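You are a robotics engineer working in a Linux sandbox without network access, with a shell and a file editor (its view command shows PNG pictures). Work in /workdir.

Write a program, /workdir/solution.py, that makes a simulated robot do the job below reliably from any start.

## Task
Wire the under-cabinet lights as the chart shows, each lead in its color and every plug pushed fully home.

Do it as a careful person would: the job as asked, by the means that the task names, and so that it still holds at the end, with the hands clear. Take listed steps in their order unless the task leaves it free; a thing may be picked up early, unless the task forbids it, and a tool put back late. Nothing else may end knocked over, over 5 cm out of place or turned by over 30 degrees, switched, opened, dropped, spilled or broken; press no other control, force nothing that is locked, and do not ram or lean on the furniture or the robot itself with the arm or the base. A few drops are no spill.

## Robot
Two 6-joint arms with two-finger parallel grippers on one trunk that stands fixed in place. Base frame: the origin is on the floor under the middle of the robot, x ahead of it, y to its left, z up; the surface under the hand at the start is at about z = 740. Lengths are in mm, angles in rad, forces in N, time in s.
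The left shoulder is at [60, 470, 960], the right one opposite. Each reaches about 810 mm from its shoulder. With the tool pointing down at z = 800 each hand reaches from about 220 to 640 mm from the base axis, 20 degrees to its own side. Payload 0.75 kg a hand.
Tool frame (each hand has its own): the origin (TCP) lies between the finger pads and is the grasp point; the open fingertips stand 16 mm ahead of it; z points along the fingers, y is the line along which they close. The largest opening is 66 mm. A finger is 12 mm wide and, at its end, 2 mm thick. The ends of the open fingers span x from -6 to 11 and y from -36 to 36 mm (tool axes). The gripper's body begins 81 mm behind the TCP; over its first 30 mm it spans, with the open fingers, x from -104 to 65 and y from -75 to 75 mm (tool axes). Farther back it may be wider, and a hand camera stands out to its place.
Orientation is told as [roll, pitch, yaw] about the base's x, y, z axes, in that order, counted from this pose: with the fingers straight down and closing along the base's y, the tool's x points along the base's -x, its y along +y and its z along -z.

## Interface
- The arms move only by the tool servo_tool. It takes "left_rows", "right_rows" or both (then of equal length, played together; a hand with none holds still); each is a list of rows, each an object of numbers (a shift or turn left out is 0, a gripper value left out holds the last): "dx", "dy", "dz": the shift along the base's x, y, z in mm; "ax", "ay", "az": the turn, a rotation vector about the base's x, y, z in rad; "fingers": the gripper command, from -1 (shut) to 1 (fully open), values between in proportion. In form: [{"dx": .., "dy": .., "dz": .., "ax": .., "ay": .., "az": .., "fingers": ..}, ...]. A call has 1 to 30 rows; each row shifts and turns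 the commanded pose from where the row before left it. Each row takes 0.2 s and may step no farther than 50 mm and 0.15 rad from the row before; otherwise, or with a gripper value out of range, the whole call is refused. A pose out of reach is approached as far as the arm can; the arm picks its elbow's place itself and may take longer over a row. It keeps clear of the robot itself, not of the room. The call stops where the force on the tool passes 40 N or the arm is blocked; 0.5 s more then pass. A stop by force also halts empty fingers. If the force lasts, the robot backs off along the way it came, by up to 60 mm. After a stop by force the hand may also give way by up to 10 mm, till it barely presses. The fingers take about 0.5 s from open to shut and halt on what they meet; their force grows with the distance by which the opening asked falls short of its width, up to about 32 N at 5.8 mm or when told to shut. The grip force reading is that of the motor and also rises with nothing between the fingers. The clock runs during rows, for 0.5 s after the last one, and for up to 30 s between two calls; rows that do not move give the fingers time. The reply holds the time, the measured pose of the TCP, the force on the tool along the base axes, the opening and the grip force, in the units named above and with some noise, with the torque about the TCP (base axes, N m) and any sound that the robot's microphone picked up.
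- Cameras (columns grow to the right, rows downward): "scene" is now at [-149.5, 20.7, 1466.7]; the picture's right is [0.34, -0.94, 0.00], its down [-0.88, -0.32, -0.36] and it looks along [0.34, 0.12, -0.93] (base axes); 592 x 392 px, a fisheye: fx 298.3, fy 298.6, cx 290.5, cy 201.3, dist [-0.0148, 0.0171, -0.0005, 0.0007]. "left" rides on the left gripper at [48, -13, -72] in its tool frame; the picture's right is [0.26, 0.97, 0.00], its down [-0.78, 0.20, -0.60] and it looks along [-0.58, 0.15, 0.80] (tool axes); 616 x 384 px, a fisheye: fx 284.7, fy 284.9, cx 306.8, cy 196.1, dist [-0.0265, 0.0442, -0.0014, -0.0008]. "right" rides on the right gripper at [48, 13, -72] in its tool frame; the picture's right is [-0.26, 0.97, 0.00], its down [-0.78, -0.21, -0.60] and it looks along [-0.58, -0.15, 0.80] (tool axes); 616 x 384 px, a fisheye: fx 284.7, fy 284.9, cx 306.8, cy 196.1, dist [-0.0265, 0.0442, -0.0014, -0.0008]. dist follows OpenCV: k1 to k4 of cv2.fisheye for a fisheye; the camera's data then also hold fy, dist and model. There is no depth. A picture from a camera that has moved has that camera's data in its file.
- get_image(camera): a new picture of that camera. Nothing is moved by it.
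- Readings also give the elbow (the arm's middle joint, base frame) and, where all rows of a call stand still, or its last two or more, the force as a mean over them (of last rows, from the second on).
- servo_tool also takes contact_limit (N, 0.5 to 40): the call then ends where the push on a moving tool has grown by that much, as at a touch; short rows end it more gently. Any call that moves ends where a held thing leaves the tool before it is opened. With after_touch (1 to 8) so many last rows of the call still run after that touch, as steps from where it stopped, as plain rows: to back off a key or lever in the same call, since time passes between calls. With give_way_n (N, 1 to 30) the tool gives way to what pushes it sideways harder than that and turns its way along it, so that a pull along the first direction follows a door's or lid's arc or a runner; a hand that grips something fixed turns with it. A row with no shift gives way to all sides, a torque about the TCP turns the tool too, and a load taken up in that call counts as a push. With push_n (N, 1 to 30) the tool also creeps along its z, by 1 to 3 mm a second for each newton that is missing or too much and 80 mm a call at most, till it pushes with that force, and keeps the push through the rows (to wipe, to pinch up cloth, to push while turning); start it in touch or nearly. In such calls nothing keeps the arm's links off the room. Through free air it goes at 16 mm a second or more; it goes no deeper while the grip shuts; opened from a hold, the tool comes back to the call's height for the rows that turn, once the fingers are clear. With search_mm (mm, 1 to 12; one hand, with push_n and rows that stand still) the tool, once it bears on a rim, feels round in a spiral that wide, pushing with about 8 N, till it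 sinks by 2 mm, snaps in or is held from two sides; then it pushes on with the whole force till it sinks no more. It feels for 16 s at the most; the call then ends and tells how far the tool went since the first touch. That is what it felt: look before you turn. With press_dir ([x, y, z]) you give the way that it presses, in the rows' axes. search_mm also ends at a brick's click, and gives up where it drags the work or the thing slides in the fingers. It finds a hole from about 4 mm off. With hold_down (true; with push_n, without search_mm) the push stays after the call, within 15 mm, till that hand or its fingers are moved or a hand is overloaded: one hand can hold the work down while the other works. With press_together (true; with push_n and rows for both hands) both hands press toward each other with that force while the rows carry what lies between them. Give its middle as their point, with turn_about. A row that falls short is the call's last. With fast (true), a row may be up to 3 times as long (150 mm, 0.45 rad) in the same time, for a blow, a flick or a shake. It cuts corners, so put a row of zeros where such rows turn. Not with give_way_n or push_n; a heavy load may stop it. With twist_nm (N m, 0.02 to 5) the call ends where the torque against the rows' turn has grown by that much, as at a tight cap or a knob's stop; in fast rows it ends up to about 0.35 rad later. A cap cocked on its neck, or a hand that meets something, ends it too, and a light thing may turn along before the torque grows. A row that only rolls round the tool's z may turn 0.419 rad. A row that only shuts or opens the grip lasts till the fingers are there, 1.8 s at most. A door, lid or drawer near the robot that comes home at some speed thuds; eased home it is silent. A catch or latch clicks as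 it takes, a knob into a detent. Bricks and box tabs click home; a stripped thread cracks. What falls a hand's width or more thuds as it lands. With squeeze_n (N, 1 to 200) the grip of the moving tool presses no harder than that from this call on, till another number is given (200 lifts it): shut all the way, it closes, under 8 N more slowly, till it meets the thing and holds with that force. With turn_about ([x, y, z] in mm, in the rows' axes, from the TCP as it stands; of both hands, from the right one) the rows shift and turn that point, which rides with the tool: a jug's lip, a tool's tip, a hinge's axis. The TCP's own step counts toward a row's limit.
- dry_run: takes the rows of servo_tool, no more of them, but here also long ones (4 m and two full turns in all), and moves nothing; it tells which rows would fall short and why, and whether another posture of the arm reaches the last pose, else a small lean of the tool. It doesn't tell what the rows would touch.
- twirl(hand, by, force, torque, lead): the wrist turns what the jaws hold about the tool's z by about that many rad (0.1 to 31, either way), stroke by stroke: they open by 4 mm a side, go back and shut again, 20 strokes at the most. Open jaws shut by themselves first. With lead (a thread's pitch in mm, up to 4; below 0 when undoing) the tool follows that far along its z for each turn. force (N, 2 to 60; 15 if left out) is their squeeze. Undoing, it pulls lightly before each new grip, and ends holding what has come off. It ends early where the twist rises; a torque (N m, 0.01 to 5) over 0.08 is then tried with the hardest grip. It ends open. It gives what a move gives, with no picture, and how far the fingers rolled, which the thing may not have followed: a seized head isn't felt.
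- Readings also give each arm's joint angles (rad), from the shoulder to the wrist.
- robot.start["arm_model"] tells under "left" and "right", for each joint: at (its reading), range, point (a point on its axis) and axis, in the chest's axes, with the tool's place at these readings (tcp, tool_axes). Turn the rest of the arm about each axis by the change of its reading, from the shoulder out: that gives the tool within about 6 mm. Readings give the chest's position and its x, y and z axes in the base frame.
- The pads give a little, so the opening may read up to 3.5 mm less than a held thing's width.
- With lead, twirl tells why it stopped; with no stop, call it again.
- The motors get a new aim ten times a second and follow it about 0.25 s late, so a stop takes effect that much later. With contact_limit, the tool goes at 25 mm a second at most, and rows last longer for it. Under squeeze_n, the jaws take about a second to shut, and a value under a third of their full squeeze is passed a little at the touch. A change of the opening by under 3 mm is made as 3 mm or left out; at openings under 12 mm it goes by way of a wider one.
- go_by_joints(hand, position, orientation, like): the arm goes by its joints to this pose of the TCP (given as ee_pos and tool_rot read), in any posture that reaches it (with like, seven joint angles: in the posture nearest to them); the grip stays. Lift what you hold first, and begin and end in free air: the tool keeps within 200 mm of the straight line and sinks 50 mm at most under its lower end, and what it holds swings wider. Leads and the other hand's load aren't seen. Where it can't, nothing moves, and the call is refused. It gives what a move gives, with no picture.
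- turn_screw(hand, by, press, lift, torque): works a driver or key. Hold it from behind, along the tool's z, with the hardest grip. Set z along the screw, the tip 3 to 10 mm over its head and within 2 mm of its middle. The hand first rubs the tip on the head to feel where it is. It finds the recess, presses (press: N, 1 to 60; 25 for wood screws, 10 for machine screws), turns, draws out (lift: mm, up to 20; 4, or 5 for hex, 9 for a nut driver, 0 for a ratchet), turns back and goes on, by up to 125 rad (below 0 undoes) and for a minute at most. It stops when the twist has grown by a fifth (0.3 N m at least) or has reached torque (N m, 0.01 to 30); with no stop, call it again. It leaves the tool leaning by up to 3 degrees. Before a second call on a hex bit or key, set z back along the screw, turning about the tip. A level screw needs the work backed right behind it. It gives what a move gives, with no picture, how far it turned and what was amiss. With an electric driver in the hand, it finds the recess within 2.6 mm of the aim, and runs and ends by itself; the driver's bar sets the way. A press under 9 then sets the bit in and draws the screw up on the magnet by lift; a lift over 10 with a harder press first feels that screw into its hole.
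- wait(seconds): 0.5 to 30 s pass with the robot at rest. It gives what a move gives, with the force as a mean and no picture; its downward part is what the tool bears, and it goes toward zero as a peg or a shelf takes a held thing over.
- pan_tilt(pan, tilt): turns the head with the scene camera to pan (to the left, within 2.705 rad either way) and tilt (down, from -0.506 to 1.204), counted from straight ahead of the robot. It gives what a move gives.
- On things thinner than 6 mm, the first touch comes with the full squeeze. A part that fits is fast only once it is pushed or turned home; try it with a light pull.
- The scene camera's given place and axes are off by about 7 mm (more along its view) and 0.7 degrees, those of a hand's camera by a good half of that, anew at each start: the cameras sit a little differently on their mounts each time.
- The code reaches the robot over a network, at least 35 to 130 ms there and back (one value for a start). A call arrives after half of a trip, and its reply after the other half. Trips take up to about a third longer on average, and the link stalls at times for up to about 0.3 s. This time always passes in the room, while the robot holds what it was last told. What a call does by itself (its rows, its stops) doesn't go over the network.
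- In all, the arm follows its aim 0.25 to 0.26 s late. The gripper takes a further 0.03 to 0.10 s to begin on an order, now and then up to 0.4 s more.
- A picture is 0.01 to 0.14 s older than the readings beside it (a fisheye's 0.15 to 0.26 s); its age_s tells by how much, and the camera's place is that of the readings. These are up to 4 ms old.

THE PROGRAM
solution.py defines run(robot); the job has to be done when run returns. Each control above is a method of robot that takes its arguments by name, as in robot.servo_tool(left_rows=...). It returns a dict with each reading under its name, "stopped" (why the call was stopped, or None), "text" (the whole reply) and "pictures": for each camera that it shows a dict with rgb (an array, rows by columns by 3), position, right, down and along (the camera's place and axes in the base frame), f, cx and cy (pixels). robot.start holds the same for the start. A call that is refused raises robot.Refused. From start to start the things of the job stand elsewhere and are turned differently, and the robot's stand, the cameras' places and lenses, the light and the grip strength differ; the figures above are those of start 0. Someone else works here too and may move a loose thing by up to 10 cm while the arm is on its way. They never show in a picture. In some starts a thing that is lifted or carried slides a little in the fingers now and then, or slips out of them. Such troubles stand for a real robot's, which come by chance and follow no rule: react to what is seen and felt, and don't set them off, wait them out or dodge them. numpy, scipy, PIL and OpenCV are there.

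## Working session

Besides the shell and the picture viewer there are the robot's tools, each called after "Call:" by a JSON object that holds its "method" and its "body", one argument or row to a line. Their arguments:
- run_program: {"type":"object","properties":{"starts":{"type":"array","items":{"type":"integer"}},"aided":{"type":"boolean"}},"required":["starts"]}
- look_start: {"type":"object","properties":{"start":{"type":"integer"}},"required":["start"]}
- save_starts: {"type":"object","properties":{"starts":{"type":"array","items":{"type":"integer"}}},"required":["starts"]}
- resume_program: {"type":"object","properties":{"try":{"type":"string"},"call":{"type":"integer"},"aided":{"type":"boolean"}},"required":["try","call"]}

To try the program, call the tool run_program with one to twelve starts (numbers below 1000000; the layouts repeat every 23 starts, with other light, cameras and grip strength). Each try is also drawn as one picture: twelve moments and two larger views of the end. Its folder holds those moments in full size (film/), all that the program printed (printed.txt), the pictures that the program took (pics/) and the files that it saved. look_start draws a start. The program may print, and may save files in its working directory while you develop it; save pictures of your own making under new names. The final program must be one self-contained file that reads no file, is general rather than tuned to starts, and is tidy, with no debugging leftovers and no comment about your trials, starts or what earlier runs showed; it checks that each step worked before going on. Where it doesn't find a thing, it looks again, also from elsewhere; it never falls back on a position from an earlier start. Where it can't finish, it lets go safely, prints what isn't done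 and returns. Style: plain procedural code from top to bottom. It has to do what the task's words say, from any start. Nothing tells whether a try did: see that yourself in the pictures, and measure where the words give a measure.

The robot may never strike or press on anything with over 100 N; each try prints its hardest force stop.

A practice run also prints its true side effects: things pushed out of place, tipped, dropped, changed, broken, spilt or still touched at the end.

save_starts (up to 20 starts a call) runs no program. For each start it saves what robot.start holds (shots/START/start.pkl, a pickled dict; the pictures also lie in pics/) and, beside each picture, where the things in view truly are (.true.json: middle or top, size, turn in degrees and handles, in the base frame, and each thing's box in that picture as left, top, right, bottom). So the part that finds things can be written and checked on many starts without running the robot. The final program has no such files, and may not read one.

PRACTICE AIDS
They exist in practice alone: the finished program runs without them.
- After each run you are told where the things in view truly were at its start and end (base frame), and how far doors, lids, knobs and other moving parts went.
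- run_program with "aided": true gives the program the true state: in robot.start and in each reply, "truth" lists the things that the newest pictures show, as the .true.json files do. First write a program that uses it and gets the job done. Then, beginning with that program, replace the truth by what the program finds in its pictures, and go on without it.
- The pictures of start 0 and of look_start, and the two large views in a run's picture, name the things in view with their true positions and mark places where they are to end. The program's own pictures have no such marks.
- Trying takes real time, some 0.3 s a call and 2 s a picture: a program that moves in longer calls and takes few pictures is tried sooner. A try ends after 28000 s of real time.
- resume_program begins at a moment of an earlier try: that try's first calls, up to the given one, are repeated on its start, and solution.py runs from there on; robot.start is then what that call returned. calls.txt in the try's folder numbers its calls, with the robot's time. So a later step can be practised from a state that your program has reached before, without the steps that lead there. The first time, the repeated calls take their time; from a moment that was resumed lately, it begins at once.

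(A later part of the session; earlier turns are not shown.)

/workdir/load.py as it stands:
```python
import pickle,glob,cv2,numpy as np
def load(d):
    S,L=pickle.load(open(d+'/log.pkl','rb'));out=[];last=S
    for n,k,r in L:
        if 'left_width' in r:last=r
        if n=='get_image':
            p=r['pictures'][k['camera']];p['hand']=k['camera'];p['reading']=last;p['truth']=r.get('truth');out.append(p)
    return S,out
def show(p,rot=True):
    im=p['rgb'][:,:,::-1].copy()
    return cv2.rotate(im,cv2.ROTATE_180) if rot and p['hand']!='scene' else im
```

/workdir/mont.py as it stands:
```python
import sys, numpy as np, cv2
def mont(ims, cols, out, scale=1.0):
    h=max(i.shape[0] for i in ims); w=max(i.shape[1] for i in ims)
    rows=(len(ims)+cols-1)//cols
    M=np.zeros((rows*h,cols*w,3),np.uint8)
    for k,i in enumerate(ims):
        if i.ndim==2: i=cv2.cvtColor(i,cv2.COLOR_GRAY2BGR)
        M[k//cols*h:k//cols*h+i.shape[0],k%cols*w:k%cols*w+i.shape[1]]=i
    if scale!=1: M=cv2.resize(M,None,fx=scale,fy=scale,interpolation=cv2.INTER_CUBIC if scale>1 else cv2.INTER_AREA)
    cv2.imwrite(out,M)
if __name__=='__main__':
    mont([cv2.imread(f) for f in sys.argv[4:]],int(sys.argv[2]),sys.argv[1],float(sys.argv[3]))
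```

Call:
{"method": "run_program", "body": {
  "starts": [1012,1036,1060,1084,1108,1132,1156,1180,1204,1228,1253,1278]
}}

```text
start 1012: the program ran to its end; ended at 645 s after 595 calls; force stops 0; side effects: none; picture: runs/020_start1012/film.png
truly, at the start (base frame, mm): black lead middle [235.0, 291.0, 743.0]; black plug middle [299.0, 387.0, 747.0], turned -57.0 degrees; black plug middle [343.0, 308.0, 747.0], turned -57.0 degrees; black lead middle [288.0, 206.0, 743.0]; black plug middle [403.0, 229.0, 747.0], turned -100.0 degrees; black plug middle [373.0, 143.0, 747.0], turned -100.0 degrees; white lead middle [273.0, 70.0, 743.0]; white plug middle [379.0, 92.0, 747.0], turned -99.0 degrees; white plug middle [368.0, 16.0, 747.0], turned -99.0 degrees; white lead middle [261.0, -27.0, 743.0]; white plug middle [375.0, -40.0, 747.0], turned -118.0 degrees; white plug middle [322.0, -113.0, 747.0], turned -118.0 degrees; white lead middle [295.0, -276.0, 743.0]; white plug middle [399.0, -227.0, 747.0], turned -88.0 degrees; white plug middle [398.0, -317.0, 747.0], turned -87.0 degrees; wiring chart middle [714.0, 58.0, 873.0], turned -88.0 degrees
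truly, at the end (base frame, mm): black lead middle [374.0, 287.0, 756.0]; black plug middle [476.0, 335.0, 772.0], turned -90.0 degrees; black plug middle [476.0, 245.0, 772.0], turned -90.0 degrees; black lead middle [383.0, 113.0, 758.0]; black plug middle [476.0, 205.0, 772.0], turned -90.0 degrees; black plug middle [476.0, 26.0, 772.0], turned -90.0 degrees; white lead middle [379.0, 47.0, 756.0]; white plug middle [476.0, 115.0, 772.0], turned -90.0 degrees; white plug middle [475.0, -19.0, 772.0], turned -86.0 degrees; white lead middle [378.0, -118.0, 756.0]; white plug middle [476.0, -52.0, 772.0], turned -90.0 degrees; white plug middle [476.0, -180.0, 772.0], turned -90.0 degrees; white lead middle [384.0, -185.0, 759.0]; white plug middle [476.0, -86.0, 772.0], turned -90.0 degrees; white plug middle [476.0, -285.0, 772.0], turned -91.0 degrees; wiring chart middle [714.0, 58.0, 873.0], turned -88.0 degrees

start 1036: the program ran to its end; ended at 658 s after 596 calls; force stops 0; side effects: none; picture: runs/020_start1036/film.png
truly, at the start (base frame, mm): black lead middle [324.0, 355.0, 743.0]; black plug middle [424.0, 413.0, 747.0], turned -82.0 degrees; black plug middle [429.0, 323.0, 747.0], turned -82.0 degrees; black lead middle [260.0, 193.0, 743.0]; black plug middle [348.0, 270.0, 747.0], turned -70.0 degrees; black plug middle [365.0, 180.0, 747.0], turned -70.0 degrees; white lead middle [314.0, 16.0, 743.0]; white plug middle [379.0, 108.0, 747.0], turned -58.0 degrees; white plug middle [423.0, 30.0, 747.0], turned -58.0 degrees; white lead middle [294.0, -96.0, 744.0]; white plug middle [387.0, -23.0, 747.0], turned -74.0 degrees; white plug middle [396.0, -115.0, 747.0], turned -70.0 degrees; white lead middle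 [318.0, -178.0, 744.0]; white plug middle [433.0, -173.0, 747.0], turned -106.0 degrees; white plug middle [396.0, -254.0, 747.0], turned -111.0 degrees
truly, at the end (base frame, mm): black lead middle [374.0, 337.0, 756.0]; black plug middle [476.0, 385.0, 772.0], turned -90.0 degrees; black plug middle [476.0, 295.0, 772.0], turned -90.0 degrees; black lead middle [383.0, 164.0, 757.0]; black plug middle [476.0, 255.0, 772.0], turned -90.0 degrees; black plug middle [475.0, 76.0, 772.0], turned -90.0 degrees; white lead middle [378.0, 98.0, 755.0]; white plug middle [476.0, 165.0, 772.0], turned -90.0 degrees; white plug middle [475.0, 32.0, 772.0], turned -90.0 degrees; white lead middle [395.0, -55.0, 757.0]; white plug middle [475.0, -2.0, 772.0], turned -90.0 degrees; white plug middle [476.0, -130.0, 772.0], turned -91.0 degrees; white lead middle [387.0, -138.0, 759.0]; white plug middle [476.0, -36.0, 772.0], turned -90.0 degrees; white plug middle [476.0, -235.0, 772.0], turned -90.0 degrees; wiring chart middle [741.0, -4.0, 873.0], turned -83.0 degrees

start 1060: the program ran to its end; ended at 649 s after 600 calls; force stops 0; side effects: none; picture: runs/020_start1060/film.png
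truly, at the start (base frame, mm): black lead middle [253.0, 366.0, 738.0]; black plug middle [366.0, 341.0, 747.0], turned -126.0 degrees; black plug middle [308.0, 272.0, 747.0], turned -126.0 degrees; black lead middle [285.0, 194.0, 743.0]; black plug middle [401.0, 181.0, 747.0], turned -118.0 degrees; black plug middle [347.0, 108.0, 747.0], turned -118.0 degrees; white lead middle [286.0, 1.0, 743.0]; white plug middle [398.0, -9.0, 747.0], turned -118.0 degrees; white plug middle [352.0, -87.0, 747.0], turned -118.0 degrees; white lead middle [305.0, -107.0, 743.0]; white plug middle [419.0, -91.0, 747.0], turned -104.0 degrees; white plug middle [387.0, -176.0, 747.0], turned -104.0 degrees; white lead middle [316.0, -273.0, 743.0]; white plug middle [418.0, -222.0, 747.0], turned -86.0 degrees; white plug middle [419.0, -312.0, 747.0], turned -86.0 degrees
truly, at the end (base frame, mm): black lead middle [374.0, 238.0, 756.0]; black plug middle [476.0, 285.0, 772.0], turned -90.0 degrees; black plug middle [476.0, 195.0, 772.0], turned -90.0 degrees; black lead middle [403.0, 80.0, 769.0]; black plug middle [476.0, 155.0, 772.0], turned -90.0 degrees; black plug middle [475.0, -23.0, 772.0], turned -93.0 degrees; white lead middle [378.0, -1.0, 755.0]; white plug middle [476.0, 65.0, 772.0], turned -90.0 degrees; white plug middle [475.0, -68.0, 771.0], turned -90.0 degrees; white lead middle [405.0, -147.0, 771.0]; white plug middle [476.0, -102.0, 772.0], turned -90.0 degrees; white plug middle [475.0, -229.0, 772.0], turned -94.0 degrees; white lead middle [385.0, -235.0, 754.0]; white plug middle [476.0, -136.0, 772.0], turned -90.0 degrees; white plug middle [475.0, -335.0, 772.0], turned -90.0 degrees; wiring chart middle [733.0, -136.0, 873.0], turned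 -93.0 degrees

start 1084: the program ran to its end; ended at 753 s after 695 calls; force stops 2, the hardest at 40 N; side effects: none; picture: runs/020_start1084/film.png
truly, at the start (base frame, mm): black lead middle [359.0, 469.0, 743.0]; black plug middle [474.0, 457.0, 747.0], turned -119.0 degrees; black plug middle [424.0, 381.0, 747.0], turned -119.0 degrees; black lead middle [393.0, 262.0, 743.0]; black plug middle [488.0, 331.0, 747.0], turned -76.0 degrees; black plug middle [496.0, 240.0, 747.0], turned -76.0 degrees; white lead middle [330.0, 15.0, 744.0]; white plug middle [421.0, 82.0, 747.0], turned -77.0 degrees; white plug middle [437.0, -7.0, 747.0], turned -77.0 degrees; white lead middle [339.0, 51.0, 743.0]; white plug middle [429.0, 123.0, 747.0], turned -73.0 degrees; white plug middle [444.0, 34.0, 747.0], turned -74.0 degrees; white lead middle [329.0, -183.0, 743.0]; white plug middle [427.0, -124.0, 747.0], turned -82.0 degrees; white plug middle [434.0, -214.0, 747.0], turned -82.0 degrees
truly, at the end (base frame, mm): black lead middle [424.0, 388.0, 756.0]; black plug middle [526.0, 435.0, 772.0], turned -90.0 degrees; black plug middle [526.0, 345.0, 772.0], turned -90.0 degrees; black lead middle [434.0, 214.0, 756.0]; black plug middle [526.0, 305.0, 772.0], turned -90.0 degrees; black plug middle [526.0, 126.0, 772.0], turned -90.0 degrees; white lead middle [428.0, -15.0, 756.0]; white plug middle [526.0, 48.0, 772.0], turned -90.0 degrees; white plug middle [526.0, -80.0, 772.0], turned -90.0 degrees; white lead middle [429.0, 145.0, 753.0]; white plug middle [525.0, 215.0, 771.0], turned -90.0 degrees; white plug middle [526.0, 82.0, 772.0], turned -90.0 degrees; white lead middle [436.0, -85.0, 755.0]; white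 plug middle [526.0, 14.0, 772.0], turned -90.0 degrees; white plug middle [526.0, -185.0, 772.0], turned -91.0 degrees; wiring chart middle [780.0, 59.0, 873.0], turned -102.0 degrees

start 1108: the program ran to its end; ended at 754 s after 678 calls; force stops 0; side effects: none; picture: runs/020_start1108/film.png
truly, at the start (base frame, mm): black lead middle [256.0, 245.0, 741.0]; black plug middle [356.0, 302.0, 747.0], turned -83.0 degrees; black plug middle [360.0, 212.0, 747.0], turned -83.0 degrees; black lead middle [267.0, 72.0, 742.0]; black plug middle [379.0, 105.0, 747.0], turned -95.0 degrees; black plug middle [357.0, 16.0, 747.0], turned -95.0 degrees; white lead middle [385.0, 102.0, 743.0]; white plug middle [481.0, 161.0, 747.0], turned -82.0 degrees; white plug middle [490.0, 72.0, 747.0], turned -82.0 degrees; white lead middle [373.0, -79.0, 743.0]; white plug middle [429.0, 21.0, 747.0], turned -51.0 degrees; white plug middle [477.0, -55.0, 747.0], turned -51.0 degrees; white lead middle [385.0, -208.0, 743.0]; white plug middle [491.0, -165.0, 747.0], turned -91.0 degrees; white plug middle [484.0, -255.0, 747.0], turned -91.0 degrees
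truly, at the end (base frame, mm): black lead middle [424.0, 289.0, 756.0]; black plug middle [526.0, 335.0, 772.0], turned -90.0 degrees; black plug middle [526.0, 245.0, 772.0], turned -90.0 degrees; black lead middle [436.0, 102.0, 760.0]; black plug middle [526.0, 205.0, 772.0], turned -90.0 degrees; black plug middle [526.0, 26.0, 772.0], turned -90.0 degrees; white lead middle [432.0, 67.0, 757.0]; white plug middle [526.0, 115.0, 772.0], turned -90.0 degrees; white plug middle [525.0, -18.0, 772.0], turned -92.0 degrees; white lead middle [434.0, -116.0, 752.0]; white plug middle [525.0, -52.0, 772.0], turned -90.0 degrees; white plug middle [525.0, -180.0, 771.0], turned -90.0 degrees; white lead middle [436.0, -186.0, 755.0]; white plug middle [526.0, -86.0, 772.0], turned -90.0 degrees; white plug middle [526.0, -285.0, 772.0], turned -90.0 degrees; wiring chart middle [758.0, -78.0, 873.0], turned -90.0 degrees

start 1132: the program ran to its end; ended at 633 s after 587 calls; force stops 1, the hardest at 40 N; side effects: none; picture: runs/020_start1132/film.png
truly, at the start (base frame, mm): black lead middle [253.0, 390.0, 743.0]; black plug middle [345.0, 460.0, 747.0], turned -75.0 degrees; black plug middle [361.0, 371.0, 747.0], turned -75.0 degrees; black lead middle [267.0, 290.0, 743.0]; black plug middle [384.0, 293.0, 747.0], turned -110.0 degrees; black plug middle [340.0, 213.0, 747.0], turned -110.0 degrees; white lead middle [328.0, 193.0, 743.0]; white plug middle [439.0, 179.0, 747.0], turned -120.0 degrees; white plug middle [391.0, 104.0, 747.0], turned -120.0 degrees; white lead middle [285.0, -33.0, 743.0]; white plug middle [367.0, 48.0, 747.0], turned -68.0 degrees; white plug middle [392.0, -39.0, 747.0], turned -68.0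 degrees; white lead middle [258.0, -155.0, 743.0]; white plug middle [356.0, -96.0, 747.0], turned -82.0 degrees; white plug middle [363.0, -185.0, 747.0], turned -82.0 degrees
truly, at the end (base frame, mm): black lead middle [374.0, 387.0, 756.0]; black plug middle [476.0, 435.0, 772.0], turned -90.0 degrees; black plug middle [476.0, 345.0, 772.0], turned -90.0 degrees; black lead middle [383.0, 214.0, 758.0]; black plug middle [476.0, 305.0, 772.0], turned -90.0 degrees; black plug middle [476.0, 126.0, 772.0], turned -90.0 degrees; white lead middle [378.0, 150.0, 755.0]; white plug middle [476.0, 215.0, 772.0], turned -90.0 degrees; white plug middle [475.0, 82.0, 771.0], turned -90.0 degrees; white lead middle [378.0, -16.0, 755.0]; white plug middle [476.0, 48.0, 772.0], turned -90.0 degrees; white plug middle [475.0, -80.0, 771.0], turned -90.0 degrees; white lead middle [385.0, -86.0, 758.0]; white plug middle [476.0, 14.0, 772.0], turned -90.0 degrees; white plug middle [476.0, -185.0, 772.0], turned -90.0 degrees; wiring chart middle [747.0, 63.0, 873.0], turned -90.0 degrees

start 1156: the program ran to its end; ended at 606 s after 580 calls; force stops 0; side effects: none; picture: runs/020_start1156/film.png
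truly, at the start (base frame, mm): black lead middle [268.0, 278.0, 742.0]; black plug middle [371.0, 331.0, 747.0], turned -85.0 degrees; black plug middle [371.0, 241.0, 747.0], turned -85.0 degrees; black lead middle [347.0, 265.0, 743.0]; black plug middle [462.0, 245.0, 747.0], turned -121.0 degrees; black plug middle [403.0, 176.0, 747.0], turned -121.0 degrees; white lead middle [319.0, 48.0, 743.0]; white plug middle [431.0, 42.0, 747.0], turned -117.0 degrees; white plug middle [387.0, -37.0, 747.0], turned -117.0 degrees; white lead middle [340.0, -62.0, 743.0]; white plug middle [451.0, -37.0, 747.0], turned -99.0 degrees; white plug middle [428.0, -124.0, 747.0], turned -99.0 degrees; white lead middle [390.0, -239.0, 743.0]; white plug middle [491.0, -184.0, 747.0], turned -84.0 degrees; white plug middle [495.0, -274.0, 747.0], turned -84.0 degrees
truly, at the end (base frame, mm): black lead middle [424.0, 343.0, 756.0]; black plug middle [526.0, 385.0, 772.0], turned -90.0 degrees; black plug middle [526.0, 295.0, 772.0], turned -90.0 degrees; black lead middle [433.0, 165.0, 757.0]; black plug middle [526.0, 255.0, 772.0], turned -90.0 degrees; black plug middle [526.0, 76.0, 771.0], turned -90.0 degrees; white lead middle [428.0, 99.0, 755.0]; white plug middle [525.0, 165.0, 772.0], turned -90.0 degrees; white plug middle [526.0, 32.0, 772.0], turned -90.0 degrees; white lead middle [428.0, -63.0, 755.0]; white plug middle [525.0, -2.0, 771.0], turned -89.0 degrees; white plug middle [526.0, -130.0, 772.0], turned -90.0 degrees; white lead middle [435.0, -136.0, 758.0]; white plug middle [526.0, -36.0, 772.0], turned -90.0 degrees; white plug middle [526.0, -235.0, 772.0], turned -90.0 degrees; wiring chart middle [772.0, 33.0, 873.0], turned -86.0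 degrees

start 1180: the program ran to its end; ended at 640 s after 554 calls; force stops 0; side effects: none; picture: runs/020_start1180/film.png
truly, at the start (base frame, mm): black lead middle [247.0, 239.0, 743.0]; black plug middle [338.0, 311.0, 747.0], turned -74.0 degrees; black plug middle [356.0, 222.0, 747.0], turned -74.0 degrees; black lead middle [312.0, 36.0, 743.0]; black plug middle [415.0, 92.0, 747.0], turned -83.0 degrees; black plug middle [412.0, 1.0, 747.0], turned -83.0 degrees; white lead middle [284.0, -63.0, 743.0]; white plug middle [396.0, -74.0, 747.0], turned -119.0 degrees; white plug middle [350.0, -151.0, 747.0], turned -119.0 degrees; white lead middle [322.0, -167.0, 743.0]; white plug middle [433.0, -138.0, 747.0], turned -98.0 degrees; white plug middle [411.0, -226.0, 747.0], turned -98.0 degrees; white lead middle [330.0, -345.0, 743.0]; white plug middle [421.0, -275.0, 747.0], turned -75.0 degrees; white plug middle [439.0, -363.0, 747.0], turned -75.0 degrees; wiring chart middle [726.0, 26.0, 873.0], turned -79.0 degrees
truly, at the end (base frame, mm): black lead middle [374.0, 237.0, 754.0]; black plug middle [475.0, 285.0, 771.0], turned -90.0 degrees; black plug middle [476.0, 195.0, 772.0], turned -90.0 degrees; black lead middle [383.0, 64.0, 755.0]; black plug middle [476.0, 155.0, 772.0], turned -89.0 degrees; black plug middle [475.0, -24.0, 772.0], turned -92.0 degrees; white lead middle [378.0, -1.0, 756.0]; white plug middle [476.0, 65.0, 772.0], turned -90.0 degrees; white plug middle [476.0, -68.0, 772.0], turned -90.0 degrees; white lead middle [378.0, -168.0, 755.0]; white plug middle [475.0, -102.0, 772.0], turned -90.0 degrees; white plug middle [476.0, -230.0, 772.0], turned -90.0 degrees; white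 lead middle [384.0, -236.0, 759.0]; white plug middle [476.0, -136.0, 772.0], turned -90.0 degrees; white plug middle [476.0, -335.0, 772.0], turned -90.0 degrees; wiring chart middle [726.0, 26.0, 873.0], turned -79.0 degrees

start 1204: the program ran to its end; ended at 619 s after 577 calls; force stops 0; side effects: none; picture: runs/020_start1204/film.png
truly, at the start (base frame, mm): black lead middle [282.0, 293.0, 743.0]; black plug middle [386.0, 344.0, 747.0], turned -87.0 degrees; black plug middle [384.0, 254.0, 747.0], turned -87.0 degrees; black lead middle [363.0, 191.0, 743.0]; black plug middle [468.0, 243.0, 747.0], turned -85.0 degrees; black plug middle [462.0, 152.0, 747.0], turned -85.0 degrees; white lead middle [320.0, -65.0, 744.0]; white plug middle [427.0, -26.0, 747.0], turned -93.0 degrees; white plug middle [415.0, -116.0, 747.0], turned -92.0 degrees; white lead middle [344.0, -35.0, 743.0]; white plug middle [444.0, 22.0, 747.0], turned -84.0 degrees; white plug middle [445.0, -69.0, 747.0], turned -82.0 degrees; white lead middle [342.0, -271.0, 743.0]; white plug middle [435.0, -204.0, 747.0], turned -77.0 degrees; white plug middle [450.0, -292.0, 747.0], turned -77.0 degrees
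truly, at the end (base frame, mm): black lead middle [424.0, 288.0, 756.0]; black plug middle [526.0, 335.0, 772.0], turned -91.0 degrees; black plug middle [526.0, 245.0, 772.0], turned -90.0 degrees; black lead middle [433.0, 114.0, 758.0]; black plug middle [526.0, 205.0, 772.0], turned -90.0 degrees; black plug middle [526.0, 26.0, 772.0], turned -90.0 degrees; white lead middle [428.0, -116.0, 756.0]; white plug middle [526.0, -52.0, 772.0], turned -90.0 degrees; white plug middle [526.0, -180.0, 772.0], turned -90.0 degrees; white lead middle [429.0, 45.0, 756.0]; white plug middle [526.0, 115.0, 772.0], turned -90.0 degrees; white plug middle [526.0, -18.0, 772.0], turned -90.0 degrees; white lead middle [435.0, -186.0, 759.0]; white plug middle [526.0, -86.0, 772.0], turned -90.0 degrees; white plug middle [526.0, -285.0, 772.0], turned -90.0 degrees; wiring chart middle [794.0, 32.0, 873.0], turned -92.0 degrees

start 1228: the program ran to its end; ended at 666 s after 602 calls; force stops 2, the hardest at 40 N; side effects: none; picture: runs/020_start1228/film.png
truly, at the start (base frame, mm): black lead middle [274.0, 238.0, 742.0]; black plug middle [348.0, 326.0, 747.0], turned -62.0 degrees; black plug middle [383.0, 243.0, 747.0], turned -62.0 degrees; black lead middle [337.0, 93.0, 743.0]; black plug middle [425.0, 170.0, 747.0], turned -70.0 degrees; black plug middle [442.0, 81.0, 747.0], turned -70.0 degrees; white lead middle [313.0, -138.0, 744.0]; white plug middle [403.0, -70.0, 747.0], turned -78.0 degrees; white plug middle [420.0, -159.0, 747.0], turned -75.0 degrees; white lead middle [373.0, -181.0, 743.0]; white plug middle [471.0, -120.0, 747.0], turned -81.0 degrees; white plug middle [476.0, -211.0, 747.0], turned -81.0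 degrees; white lead middle [290.0, -348.0, 743.0]; white plug middle [369.0, -265.0, 747.0], turned -66.0 degrees; white plug middle [400.0, -349.0, 747.0], turned -66.0 degrees
truly, at the end (base frame, mm): black lead middle [424.0, 237.0, 755.0]; black plug middle [526.0, 285.0, 771.0], turned -90.0 degrees; black plug middle [526.0, 195.0, 772.0], turned -90.0 degrees; black lead middle [433.0, 65.0, 756.0]; black plug middle [526.0, 155.0, 772.0], turned -90.0 degrees; black plug middle [525.0, -23.0, 772.0], turned -93.0 degrees; white lead middle [428.0, -3.0, 756.0]; white plug middle [525.0, 64.0, 772.0], turned -87.0 degrees; white plug middle [526.0, -68.0, 772.0], turned -90.0 degrees; white lead middle [428.0, -168.0, 756.0]; white plug middle [526.0, -102.0, 772.0], turned -90.0 degrees; white plug middle [526.0, -230.0, 772.0], turned -90.0 degrees; white lead middle [435.0, -236.0, 759.0]; white plug middle [526.0, -136.0, 772.0], turned -90.0 degrees; white plug middle [526.0, -335.0, 772.0], turned -90.0 degrees; wiring chart middle [734.0, -40.0, 873.0], turned -92.0 degrees

start 1253: the program ran to its end; ended at 654 s after 598 calls; force stops 0; side effects: none; picture: runs/020_start1253/film.png
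truly, at the start (base frame, mm): black lead middle [330.0, 435.0, 743.0]; black plug middle [445.0, 448.0, 747.0], turned -106.0 degrees; black plug middle [413.0, 364.0, 747.0], turned -106.0 degrees; black lead middle [292.0, 290.0, 743.0]; black plug middle [408.0, 307.0, 747.0], turned -103.0 degrees; black plug middle [374.0, 222.0, 747.0], turned -103.0 degrees; white lead middle [372.0, 173.0, 743.0]; white plug middle [489.0, 167.0, 747.0], turned -122.0 degrees; white plug middle [438.0, 93.0, 747.0], turned -122.0 degrees; white lead middle [358.0, 33.0, 743.0]; white plug middle [472.0, 49.0, 747.0], turned -103.0 degrees; white plug middle [440.0, -36.0, 747.0], turned -105.0 degrees; white lead middle [279.0, -33.0, 743.0]; white plug middle [386.0, 6.0, 747.0], turned -93.0 degrees; white plug middle [377.0, -84.0, 747.0], turned -94.0 degrees; wiring chart middle [762.0, 66.0, 873.0], turned -96.0 degrees
truly, at the end (base frame, mm): black lead middle [424.0, 389.0, 755.0]; black plug middle [526.0, 435.0, 771.0], turned -90.0 degrees; black plug middle [526.0, 345.0, 772.0], turned -90.0 degrees; black lead middle [433.0, 214.0, 758.0]; black plug middle [526.0, 305.0, 772.0], turned -90.0 degrees; black plug middle [526.0, 126.0, 772.0], turned -90.0 degrees; white lead middle [429.0, 139.0, 756.0]; white plug middle [526.0, 215.0, 772.0], turned -90.0 degrees; white plug middle [526.0, 82.0, 772.0], turned -90.0 degrees; white lead middle [428.0, -17.0, 755.0]; white plug middle [526.0, 48.0, 772.0], turned -90.0 degrees; white plug middle [526.0, -80.0, 772.0], turned -90.0 degrees; white lead middle [435.0, -86.0, 758.0]; white plug middle [526.0, 14.0, 772.0], turned -90.0 degrees; white plug middle [526.0, -185.0, 772.0], turned -90.0 degrees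; wiring chart middle [762.0, 66.0, 873.0], turned -96.0 degrees

start 1278: the program ran to its end; ended at 1388 s after 1167 calls; force stops 1, the hardest at 40 N; side effects: none; picture: runs/020_start1278/film.png
truly, at the start (base frame, mm): black lead middle [300.0, 298.0, 743.0]; black plug middle [402.0, 353.0, 747.0], turned -84.0 degrees; black plug middle [404.0, 262.0, 747.0], turned -84.0 degrees; black lead middle [354.0, 119.0, 743.0]; black plug middle [447.0, 191.0, 747.0], turned -74.0 degrees; black plug middle [458.0, 100.0, 747.0], turned -74.0 degrees; white lead middle [316.0, 36.0, 745.0]; white plug middle [431.0, 48.0, 747.0], turned -107.0 degrees; white plug middle [395.0, -36.0, 747.0], turned -104.0 degrees; white lead middle [295.0, -39.0, 743.0]; white plug middle [396.0, 10.0, 747.0], turned -89.0 degrees; white plug middle [397.0, -83.0, 747.0], turned -90.0 degrees; white lead middle [354.0, -135.0, 743.0]; white plug middle [464.0, -100.0, 747.0], turned -95.0 degrees; white plug middle [450.0, -189.0, 747.0], turned -95.0 degrees
truly, at the end (base frame, mm): black lead middle [424.0, 339.0, 756.0]; black plug middle [526.0, 385.0, 772.0], turned -90.0 degrees; black plug middle [526.0, 295.0, 772.0], turned -90.0 degrees; black lead middle [433.0, 164.0, 755.0]; black plug middle [526.0, 255.0, 772.0], turned -90.0 degrees; black plug middle [525.0, 76.0, 771.0], turned -90.0 degrees; white lead middle [428.0, 100.0, 756.0]; white plug middle [526.0, 165.0, 772.0], turned -90.0 degrees; white plug middle [526.0, 32.0, 772.0], turned -91.0 degrees; white lead middle [428.0, -65.0, 756.0]; white plug middle [526.0, -2.0, 772.0], turned -90.0 degrees; white plug middle [526.0, -130.0, 772.0], turned -90.0 degrees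; white lead middle [428.0, -180.0, 751.0]; white plug middle [498.0, -172.0, 750.0], turned -155.0 degrees; white plug middle [526.0, -235.0, 772.0], turned -90.0 degrees; wiring chart middle [734.0, 147.0, 873.0], turned -87.0 degrees
```

```bash
cd /workdir; python3 sm.py 020_start1278 | cut -c1-330; python3 sm.py 020_start1084 020_start1108 020_start1228 | cut -c1-260
```

```text
== runs/020_start1278 ['Not done: no plug is home in splitter 3.', 'real 1449 cpu 211']
34 L5 sp2 [-144.  -22.] l c2 p20 | 5.2 6.0* 9.7 13.4^ OK
85 L5 li2 [-144. -114.] r c25 p20 a3 n held(97 0.12) FAIL
125 L5 li2 [-131. -118.] r c36 p26 a-5 n shut14.4 back24 | 1.3 e[ 1.3 -1.1 -1.5] SLID(157 -1.3 -2 0.79>0.30) FAIL
182 L5 li2 [ -48. -143.] r c35 p20 back33 | 3.8 7.0* 9.9 10.7^ OK
237 L5 li3 [ -87. -224.] r c0 p20 | 2.2 4.1* 7.3 9.3^ OK
288 L5 sp3 [ -35. -200.] r c7 p20 n sight(291 8 0.38 z2)
314 L5 sp3 [ -35. -200.] r c10 p20 a3 n sight(317 13 0.22 z0)
340 L5 sp3 [ -35. -200.] r c11 p14 a-5 n sight(343 10 0.21 z0)
366 L5 sp3 [ -35. -200.] r c13 p14 n sight(369 11 0.21 z0)
392 L5 sp3 [ -35. -200.] r c15 p20 a3 n sight(395 10 0.21 z0)
418 L5 sp3 [ -35. -201.] r c16 p14 a-5 n sight(421 11 0.23 z0)
444 L5 sp3 [ -35. -200.] r c18 p20 n sight(447 11 0.22 z-0)
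470 L5 sp3 [ -35. -200.] r c18 p8 a-5 n sight(473 11 0.21 z0)
496 L5 sp3 [ -35. -200.] r c21 p20 a3 n sight(499 12 0.26 z0)
522 L5 li1 [-107.   17.] l c0 p20 | 3.7 5.9* 10.3 13.8^ OK
573 L5 sp1 [-137.  -74.] l c3 p20 a3 held(586 0.04) FAIL
613 L5 sp1 [-124.  -80.] l c2 p26 SLID(626 0.2 -0 0.81>0.56) | 4.3 6.1 9.0* 11.5^ 12.0^ OK
665 L5 diOUT [-93. 157.] l c0 p20 | 3.3 4.8 7.6* 10.6^ 12.0^ OK
717 L5 spIN [-79.  69.] l c0 p20 | 3.8 4.9! 5.6* 10.1^ 10.1^ OK
769 L5 drOUT [-138.  321.] l c1 p14 | 2.3 4.1 5.5* 10.3^ 11.9^ OK
821 L5 diIN [-131.  233.] l c1 p14 | 1.4 3.5 5.3* 10.3^ 10.7^ OK
902 L5 sp3 [ -35. -199.] NOWAY
925 L5 sp3 [ -35. -200.] r c24 p14 n sight(928 14 0.27 z-0)
951 L5 sp3 [ -35. -200.] r c24 p8 a-5 n sight(954 13 0.25 z-0)
977 L5 sp3 [ -35. -200.] r c26 p20 a3 n sight(980 7 0.15 z-0)
1003 L5 sp3 [ -35. -200.] r c27 p14 n sight(1006 12 0.23 z0)
1029 L5 sp3 [ -35. -199.] r c29 p8 a-5 n sight(1032 13 0.25 z-0)
1055 L5 sp3 [ -35. -199.] r c31 p20 a3 n sight(1058 13 0.27 z0)
1081 L5 sp3 [ -35. -200.] r c26 p8 a-10 n RELAY[ -90. -200.] sight(1084 13 0.25 z-0)
1107 L5 sp3 [ -35. -200.] r c33 p14 n sight(1110 11 0.22 z0)
1133 L5 sp3 [ -35. -200.] r c36 p8 a-5 n sight(1136 12 0.23 z-0)
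== runs/020_start1084 ['All ten plugs are in.', 'real 848 cpu 82']
31 L5 li3 [-107. -297.] r c0 p20 | 3.2 4.5* 8.7 12.3^ OK
79 L5 sp3 [-113. -206.] r c2 p26 | 1.2 e[1.1 4.2 4.6] | 2.8 5.2 5.7* 10.0^ 10.7^ OK
147 L5 sp2 [-118.   -2.] l c0 p20 | 1.0 e[ 1.  -1.7  5.8] | 4.2 5.2! 6.3* 10.9^ 11.2^ OK
219 L5 m0.34 li2 [-102.  -89.] r c5 p20 a-40 RELAY[ -90. -160.] shut2.1 back39
253 L5 li2 [ -88. -160.] r c0 p20 | 1.3 1.9 e[ 2.1 -0.1 -1.9] SLID(286 -0.6 -3 0.95>0.68) | 4.4* 9.4 11.1^ OK
320 L5 li1 [-111.   39.] l c0 p20 | 5.2 6.7* 10.5 15.4^ OK
368 L5 sp1 [-91. -45.] l c10 p26 a-40 n RELAY[-90.   0.] shut2.3 back58
405 L5 sp1 [-89.  -4.] l c0 p20 | 0.1 e[-0.4 -3.6  3.3] | 3.6 4.8! 7.2* 9.5^ 10.3^ OK
478 L5 diOUT [-52. 247.] l c0 p20 | 3.3 5.5* 9.0 14.3^ OK
526 L5 spIN [-44. 157.] l c11 p26 a-5 n | 3.7 5.4 6.1* 9.9^ 10.4^ OK
582 L5 diIN [-115.  302.] l c1 p14 | 4.0 6.6* 10.7 14.0^ OK
631 L5 drOUT [-64. 373.] l c0 p14 | 3.1 7.0* 9.7 12.6^ OK
== runs/020_start1108 ['All ten plugs are in.', 'real 886 cpu 78']
31 L5 diOUT [-160.  123.] l c0 p20 | 3.8 6.2* 9.9 11.2^ OK
79 L5 spIN [-176.   40.] l c1 p26 | -0.3 e[-0.6 -4.1  8. ] held(114 0.30) | 2.6 4.0 4.4* 8.6^ 9.3^ OK
153 L5 sp1 [-49.  89.] l c3 p26 | 3.6 5.0* 9.3 11.1^ OK
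202 L5 li1 [-59. 178.] l c3 p20 a3 n | 1.6 1.9 e[ 3.8 -0.   1.2] | 4.2 5.3 6.2* 10.1^ 10.4^ OK
269 L5 li2 [-61. -40.] r c0 p20 | 4.3* 8.6 9.1^ OK
324 L5 sp2 [-109.   35.] r c3 p26 a-5 NOT(327) NOT(327) back28 | 2.0 3.9* 8.1 9.4^ OK
372 L5 li3 [ -55. -237.] r c0 p20 | 3.1 4.3 6.5* 9.2^ 10.7^ OK
428 L5 sp3 [ -49. -147.] r c31 p20 a-5 n SLID(441 -4.8 -0 0.76>0.00) FAIL
466 L5 sp3 [ -64. -143.] r c30 p8 a9 n RELAY[ -90. -100.] down[-1.1 -0.3 -2.4]
502 L5 sp3 [-82. -98.] r c0 p20 | 2.8 4.5 5.9* 9.3^ 9.7^ OK
558 L5 drOUT [-184.  320.] l c0 p20 | 3.5 5.1 7.1* 10.8^ 11.8^ OK
607 L5 diIN [-170.  229.] l c0 p20 NOT(614) NOT(614) SLID(624 -1.3 1 0.66>0.37) | 3.5 4.8* 8.5 10.0^ OK
== runs/020_start1228 ['All ten plugs are in.', 'real 737 cpu 68']
31 L5 diOUT [-114.  238.] l c0 p20 | 4.4 6.0 9.1* 11.1^ 11.3^ OK
86 L5 spIN [-96. 147.] l c3 p26 | 4.6 5.7 7.4* 10.8^ 10.7^ OK
135 L5 li1 [-137.   -3.] r c6 p32 | 3.1! 5.4 6.9 8.2^ 8.0v* 10.2 10.2^ OK
187 L5 sp1 [-115.  -78.] r c1 p20 a3 | -0.4 e[-0.4  3.9  6.4] | 2.1! 4.5 6.6* 9.2^ 9.4^ OK
253 L5 li2 [ -64. -143.] r c0 p20 | 4.0 5.4* 8.9 10.9^ OK
307 L5 sp2 [-68. -53.] r c0 p20 | 2.3 5.8* 9.3 10.2^ OK
355 L5 li3 [-139. -284.] r c1 p14 | 4.9* 8.6 10.4^ OK
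404 L5 sp3 [-168. -195.] r c1 p14 | 4.1 5.5 6.0* 10.4^ 10.8^ OK
459 L5 diIN [-156.  309.] l c0 p20 | 1.7 4.2 5.8* 10.1^ 10.3^ OK NOT(499) NOT(499)
512 L5 drOUT [-186.  391.] l c0 p20 sight(516 24 0.49 z-0) sight(519 23 0.47 z-0) held(528 0.27) held(531 0.27) | 0.2 e[-0.  -2.3  2.5] held(545 0.31) held(548 0.31) | 1.7 4.0 5.9* 9.6^ 9.8^ OK
```

View /workdir/runs/020_start1278/film.png

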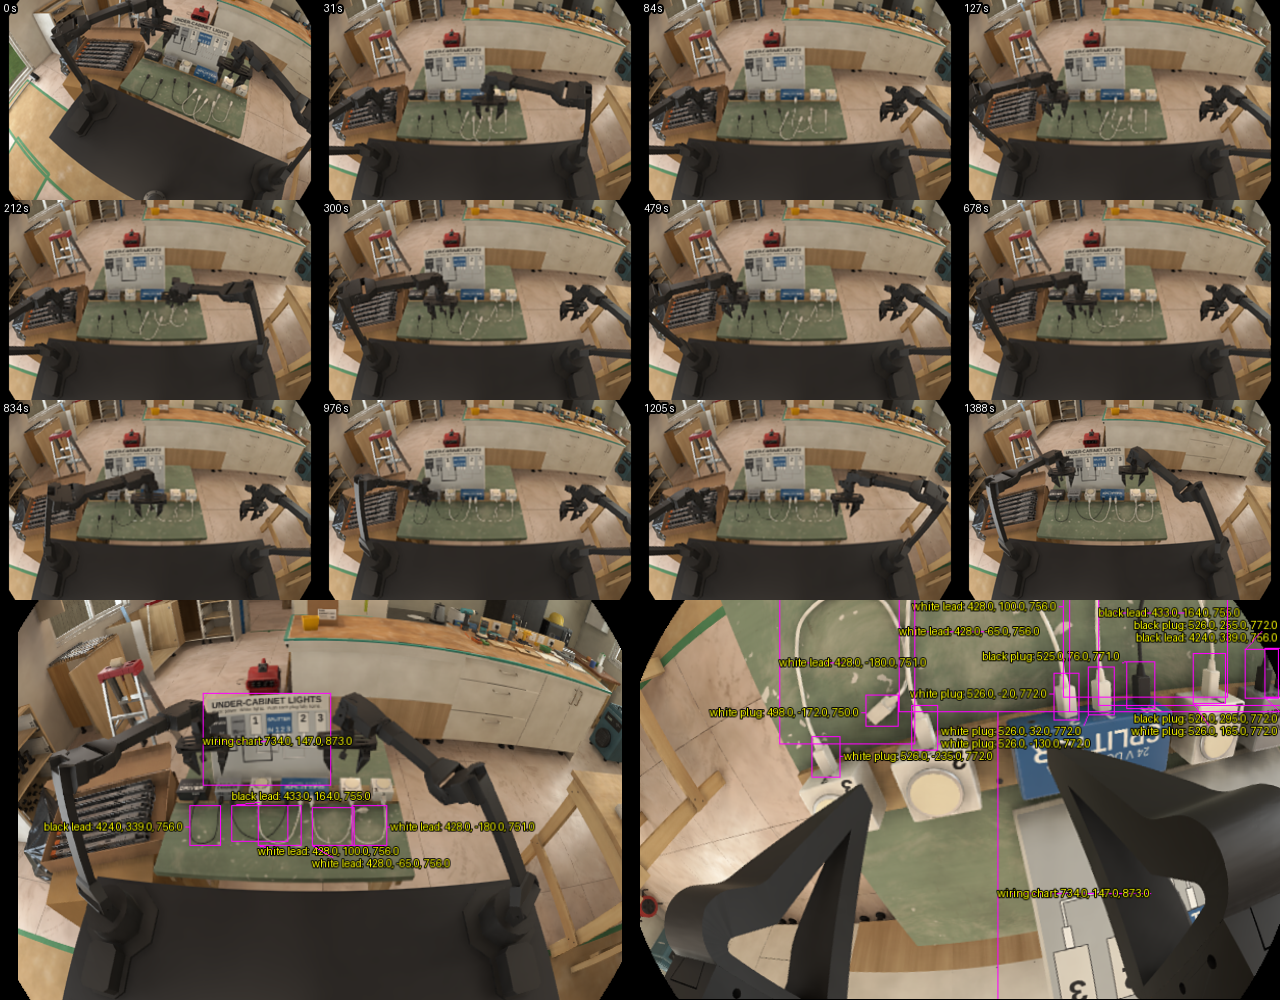

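```bash
cd /workdir && cat vw.py bv.py; ls runs/020_start1278/pics | sed -n 1,400p | tr '\n' ' ' | cut -c1-1500; grep -n -A6 "bench 288" runs/020_start1278/printed.txt | cut -c1-400
```

```text
"""vw.py RUN scale cols N...: looks nearest to these calls"""
from dev import *
import sys
run=sys.argv[1];S,LOG=runlog(run);ims=[];L=[e[1] for e in LOG if e[0]=='look']
for n in map(int,sys.argv[4:]):
    n=min(L,key=lambda m:abs(m-n));p,rig=pic(run,LOG,n)
    im=cv2.rotate((255*(p['rgb'][:,:,::-1]/255.)**.7).astype(np.uint8),cv2.ROTATE_180).copy()
    cv2.putText(im,str(n),(5,20),0,.7,(0,255,255),2);ims.append(im)
mont(ims,int(sys.argv[3]),'v/a.png',float(sys.argv[2]))
"""bv.py RUN N...: plan view of the survey that ended at call N, with the leads found"""
from dev import *
import sys
def survey_of(run,LOG,n):
    P=[];k=max(i for i,e in enumerate(LOG) if e[0]=='bench' and e[1]==n)
    for e in LOG[k-1::-1]:
        if e[0] in('bench','plan','done','sight','held','socket','shut'): break
        if e[0]=='look' and (not P or P[-1][0]!=e[1]): P.append((e[1],)+pic(run,LOG,e[1]))
    P=[p for p in P if p[2][p[1]['hand']]['located'] or True]
    return [bench_view(p[1]) for p in P[::-1]],P[0][2],LOG[k]
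def planim(P,s=2):
    acc=np.zeros(PLAN_SHAPE+(3,));w=np.zeros(PLAN_SHAPE)+1e-9;r,c=np.indices(PLAN_SHAPE)
    for p in P:
        eye=p['camera'][:3,3];k=p['seen']*np.exp(-np.hypot(r+PLAN_CORNER[0]-eye[0],c+PLAN_CORNER[1]-eye[1])/8)
        acc+=k[...,None]*plan_view(p,p['camera'],p['rgb'].astype(np.float32),PLAN_CORNER,PLAN_SHAPE,1.,BENCH+4);w+=k
    w=np.maximum(w-1e-9,1e-30)
    return cv2.resize((255*(acc/w[...,None]/255)**.75).astype(np.uint8)[:,:,::-1],None,fx=s,fy=s,interpolation=cv2.INTER_CUBIC)
def overlay(im,leads,cords,s=2):
    px=lambda q:tuple(np.int32((np.array(q[:2])-PLAN_CORNER)[::-1]*s))
    for i,l in enumerate(leads):
        col=[(0,0,255),(255,0,0),(0,255,255),(255,0,255),(255,255,0)][i%5]
        for q in l['points']: cv2.circle(im,px(q),2,col,-1)
        for e in l['ends']: cv2.arrowedLine(im,px(apply(e,[-14,0,0])),px(apply(e,[23,0,0])),col,1)
    for c in cords:
        for q in c: cv2.circle(im,px(q),2,(0,160,0),-1)
    return cv2.rotate(im,cv2.ROTATE_180)[:int(330*s),int(120*s):-int(120*s)].copy()
if __name__=='__main__':
    ims=[]
    for a in sys.argv[1:]:
        if '_' in a: run=a;S,LOG=runlog(run);continue
        P,rig,e=survey_of(run,LOG,int(a.rstrip('n')));rig['mates']={}
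        if a[-1]=='n': e=(0,0,0)+read_bench(rig,P)
        im=overlay(planim(P,1.15),e[3],e[4],1.15);cv2.putText(im,a,(5,20),0,.7,(0,255,255),2);ims.append(im)
        print(a,['%s %s %s %.2f m%.2f'%(l['colour'][0],l['ends'][0][:2,3].round(),l['ends'][1][:2,3].round(),l['score'],l['margin']) for l in e[3]])
    mont(ims,2,'v/a.png',1)
000_left.json 000_left.png 000_right.json 000_right.png 000_scene.json 000_scene.png 006_scene.json 006_scene.png 009_right.json 009_right.png 014_left.json 014_left.png 018_left.json 018_left.png 021_left.json 021_left.png 024_left.json 024_left.png 028_left.json 028_left.png 033_right.json 033_right.png 036_right.json 036_right.png 039_right.json 039_right.png 044_left.json 044_left.png 048_left.json 048_left.png 055_left.json 055_left.png 058_left.json 058_left.png 062_left.json 062_left.png 077_left.json 077_left.png 081_left.json 081_left.png 084_left.json 084_left.png 087_left.json 087_left.png 092_right.json 092_right.png 096_right.json 096_right.png 099_right.json 099_right.png 1001_right.json 1001_right.png 1004_right.json 1004_right.png 1007_right.json 1007_right.png 1010_right.json 1010_right.png 1014_left.json 1014_left.png 1017_left.json 1017_left.png 1020_left.json 1020_left.png 1023_left.json 1023_left.png 1027_right.json 1027_right.png 1030_right.json 1030_right.png 1033_right.json 1033_right.png 1037_right.json 1037_right.png 103_right.json 103_right.png 1041_left.json 1041_left.png 1044_left.json 1044_left.png 1047_left.json 1047_left.png 1050_left.json 1050_left.png 1054_right.json 1054_right.png 1057_right.json 1057_right.png 1060_right.json 1060_right.png 1063_right.json 1063_right.png 1067_left.json 1067_left.png 106_right.json 106_right.png 1070_left.json 1070_left.png 1073_left.json 1073_left.png 1076_left.json 1076_left.png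 1080_right.json 1080_right.
163:bench 288 b None [-93. 158.] [-81.  67.] 0.52 m0.51| b None [-136.  230.] [-139.  321.] 0.50 m0.49| w ('light 3', '3') [ -14. -268.] [ -35. -200.] 1.55 m1.51| w None [-143.  -67.] [-107.   17.] 0.53 m0.49|
164-  plan 288 p ('splitter', '3') [ -34.8 -199.8  -25. ] (np.float64(6.767634764357001), 'right', np.float64(0.3490658503988659), 0, 21.0) None
165-    move 289 r [ -35.5 -181.1   37.2] MISS [3.2 2.7 8.2] [ 1.9 -0.5 -0.4] [ 0.7  1.1  0.6 -0.3  1.7  2.3]
166-    look 291 r [ -37.9 -180.3   28.9] 18 0.79 jump [1.5 4.1 1. ] [ 0.4 -0.5  0.5] NOT
167-  sight 291 [ -38.4 -201.1  -23.4] [-87.5 -16.1  -6. ] 0.22|0.38 8 0.38
168-    move 292 r [-292.2 -485.7  163. ] MISS [ -2.5  -3.6 -10.6] [-1.  -0.6  0.1] [ 0.1 -0.5  2.4  0.   1.2  0.1]
169-    look 295 l [-253.1    0.8  152.1] 241 0.83 jump [ 0.3  0.4 -0.8] [0.1 0.  0.1] 
```

```bash
cd /workdir && python3 vw.py 020_start1278 1 2 285 291 317 369 && cat dev.py
```

```text
import glob,pickle,time
exec(''.join(open(f).read() for f in sorted(glob.glob('/workdir/src/*.py'))))
from load import load,show
from mont import mont
np.set_printoptions(precision=2,suppress=True,linewidth=170)
def draw(p,items,s=2,rot=True,mask=None):
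    im=cv2.resize(p['rgb'][:,:,::-1],None,fx=s,fy=s,interpolation=cv2.INTER_CUBIC)
    for k,(model,pose) in enumerate(items):
        rows,_,px,n=seen_edges(p,model,pose,p['inside'] if mask is None else mask)
        for u in px: cv2.circle(im,tuple(np.int32(((u+.5)*s-.5)*16)),14,[(0,0,255),(255,0,255),(0,255,255),(255,255,0)][k%4],-1,cv2.LINE_AA,4)
    return cv2.rotate(im,cv2.ROTATE_180) if rot else im
from kin import rmat
def given(p):
    h=p['hand'];r=p['reading'];return inverse(frame(r[h+'_ee_pos'],rmat(r[h+'_tool_rot'])))@camera_frame(p)
def tint(p,mask,s=1):
    im=(255*(p['rgb'][:,:,::-1]/255.)**.7).astype(np.uint8);im[...,2]=np.where(mask>0,im[...,2],np.minimum(255,im[...,2].astype(int)+90))
    return cv2.resize(cv2.rotate(im,cv2.ROTATE_180),None,fx=s,fy=s)
def trace(*a): pass
def replay8(k):
    S,P=load(f'runs/008_start{k}')
    rig={'base':inverse(rail_in_scene(prepared(P[0]))),'plugged':{},**{h:new_arm(S,h) for h in SIDE}};out=[]
    for i in (3,2,1,4,8,7,6,10):
        p=P[i];h=p['hand'];rig['reply']=p['reading'];note_pose(rig[h],read_pose(p['reading'],h),np.array(p['reading'][h+'_joint angles'])[JOINTS])
        out.append(locate(rig,h,p))
    return rig,out,P[0]['truth']
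import json,os
def runlog(run): return pickle.load(open(f'/workdir/runs/{run}/log.pkl','rb'))
def pic(run,LOG,n):
    """the picture of the look at call n, with camera, free mask and rig"""
    e=[x for x in LOG if x[0]=='look' and x[1]==n][-1];rig=e[3];h=e[2]
    if e[5]: rig[h]['error']=e[4]
    gets=[x[1] for x in LOG if x[0]=='call' and x[2]=='get_image' and x[3]['camera']==h]
    files=sorted(glob.glob(f'/workdir/runs/{run}/pics/*_{h}.png'),key=lambda f:int(os.path.basename(f).split('_')[0]))
    f=files[len(files)-len(gets)+gets.index(n)]
    p=json.load(open(f[:-3]+'json'));p['rgb']=cv2.imread(f)[:,:,::-1].copy();p=prepared(p)
    mount=rig[h]['mount'];p['camera']=true_tool(rig,h)@mount;p['hand']=h;p['width']=e[8]
    p['free']=without(p,p['inside'],inverse(mount),gripper_solids(e[8]),3)
    return p,rig
```

View /workdir/v/a.png

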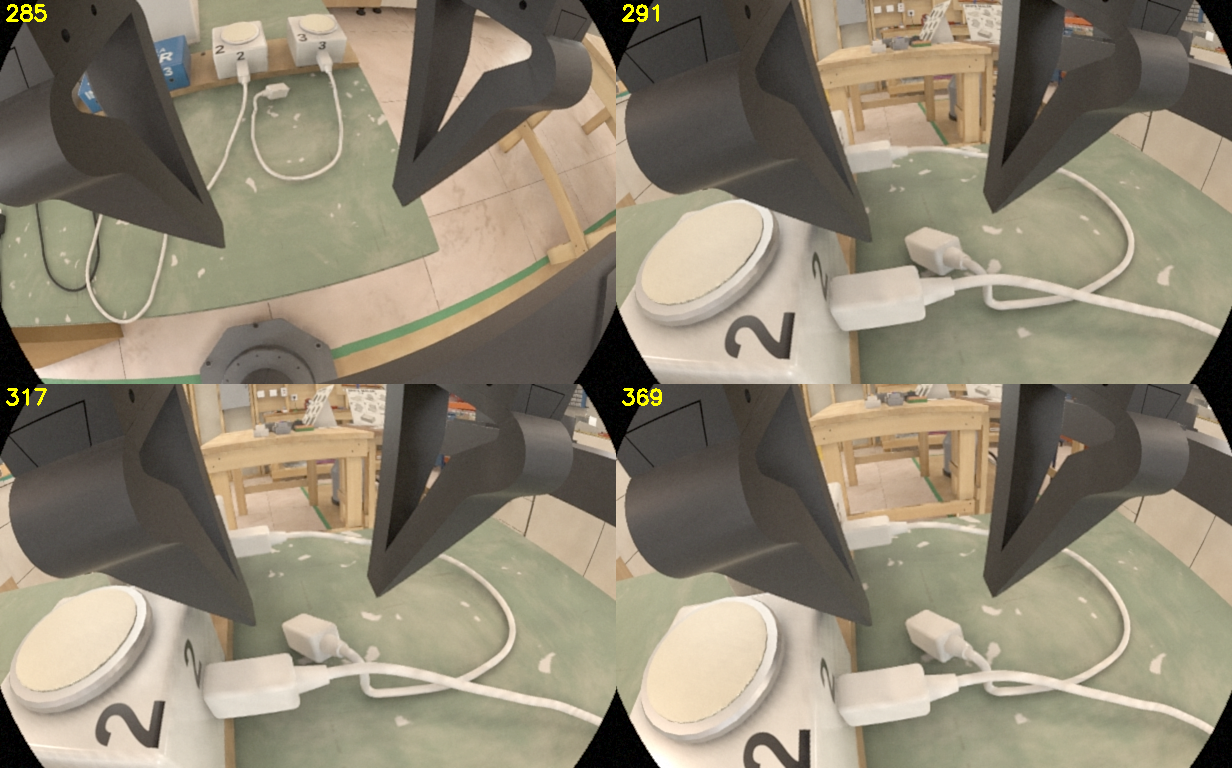

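```bash
cd /workdir && python3 bv.py 020_start1278 34 85 125 182 237 288 >/dev/null
```

```text
(no output)
```

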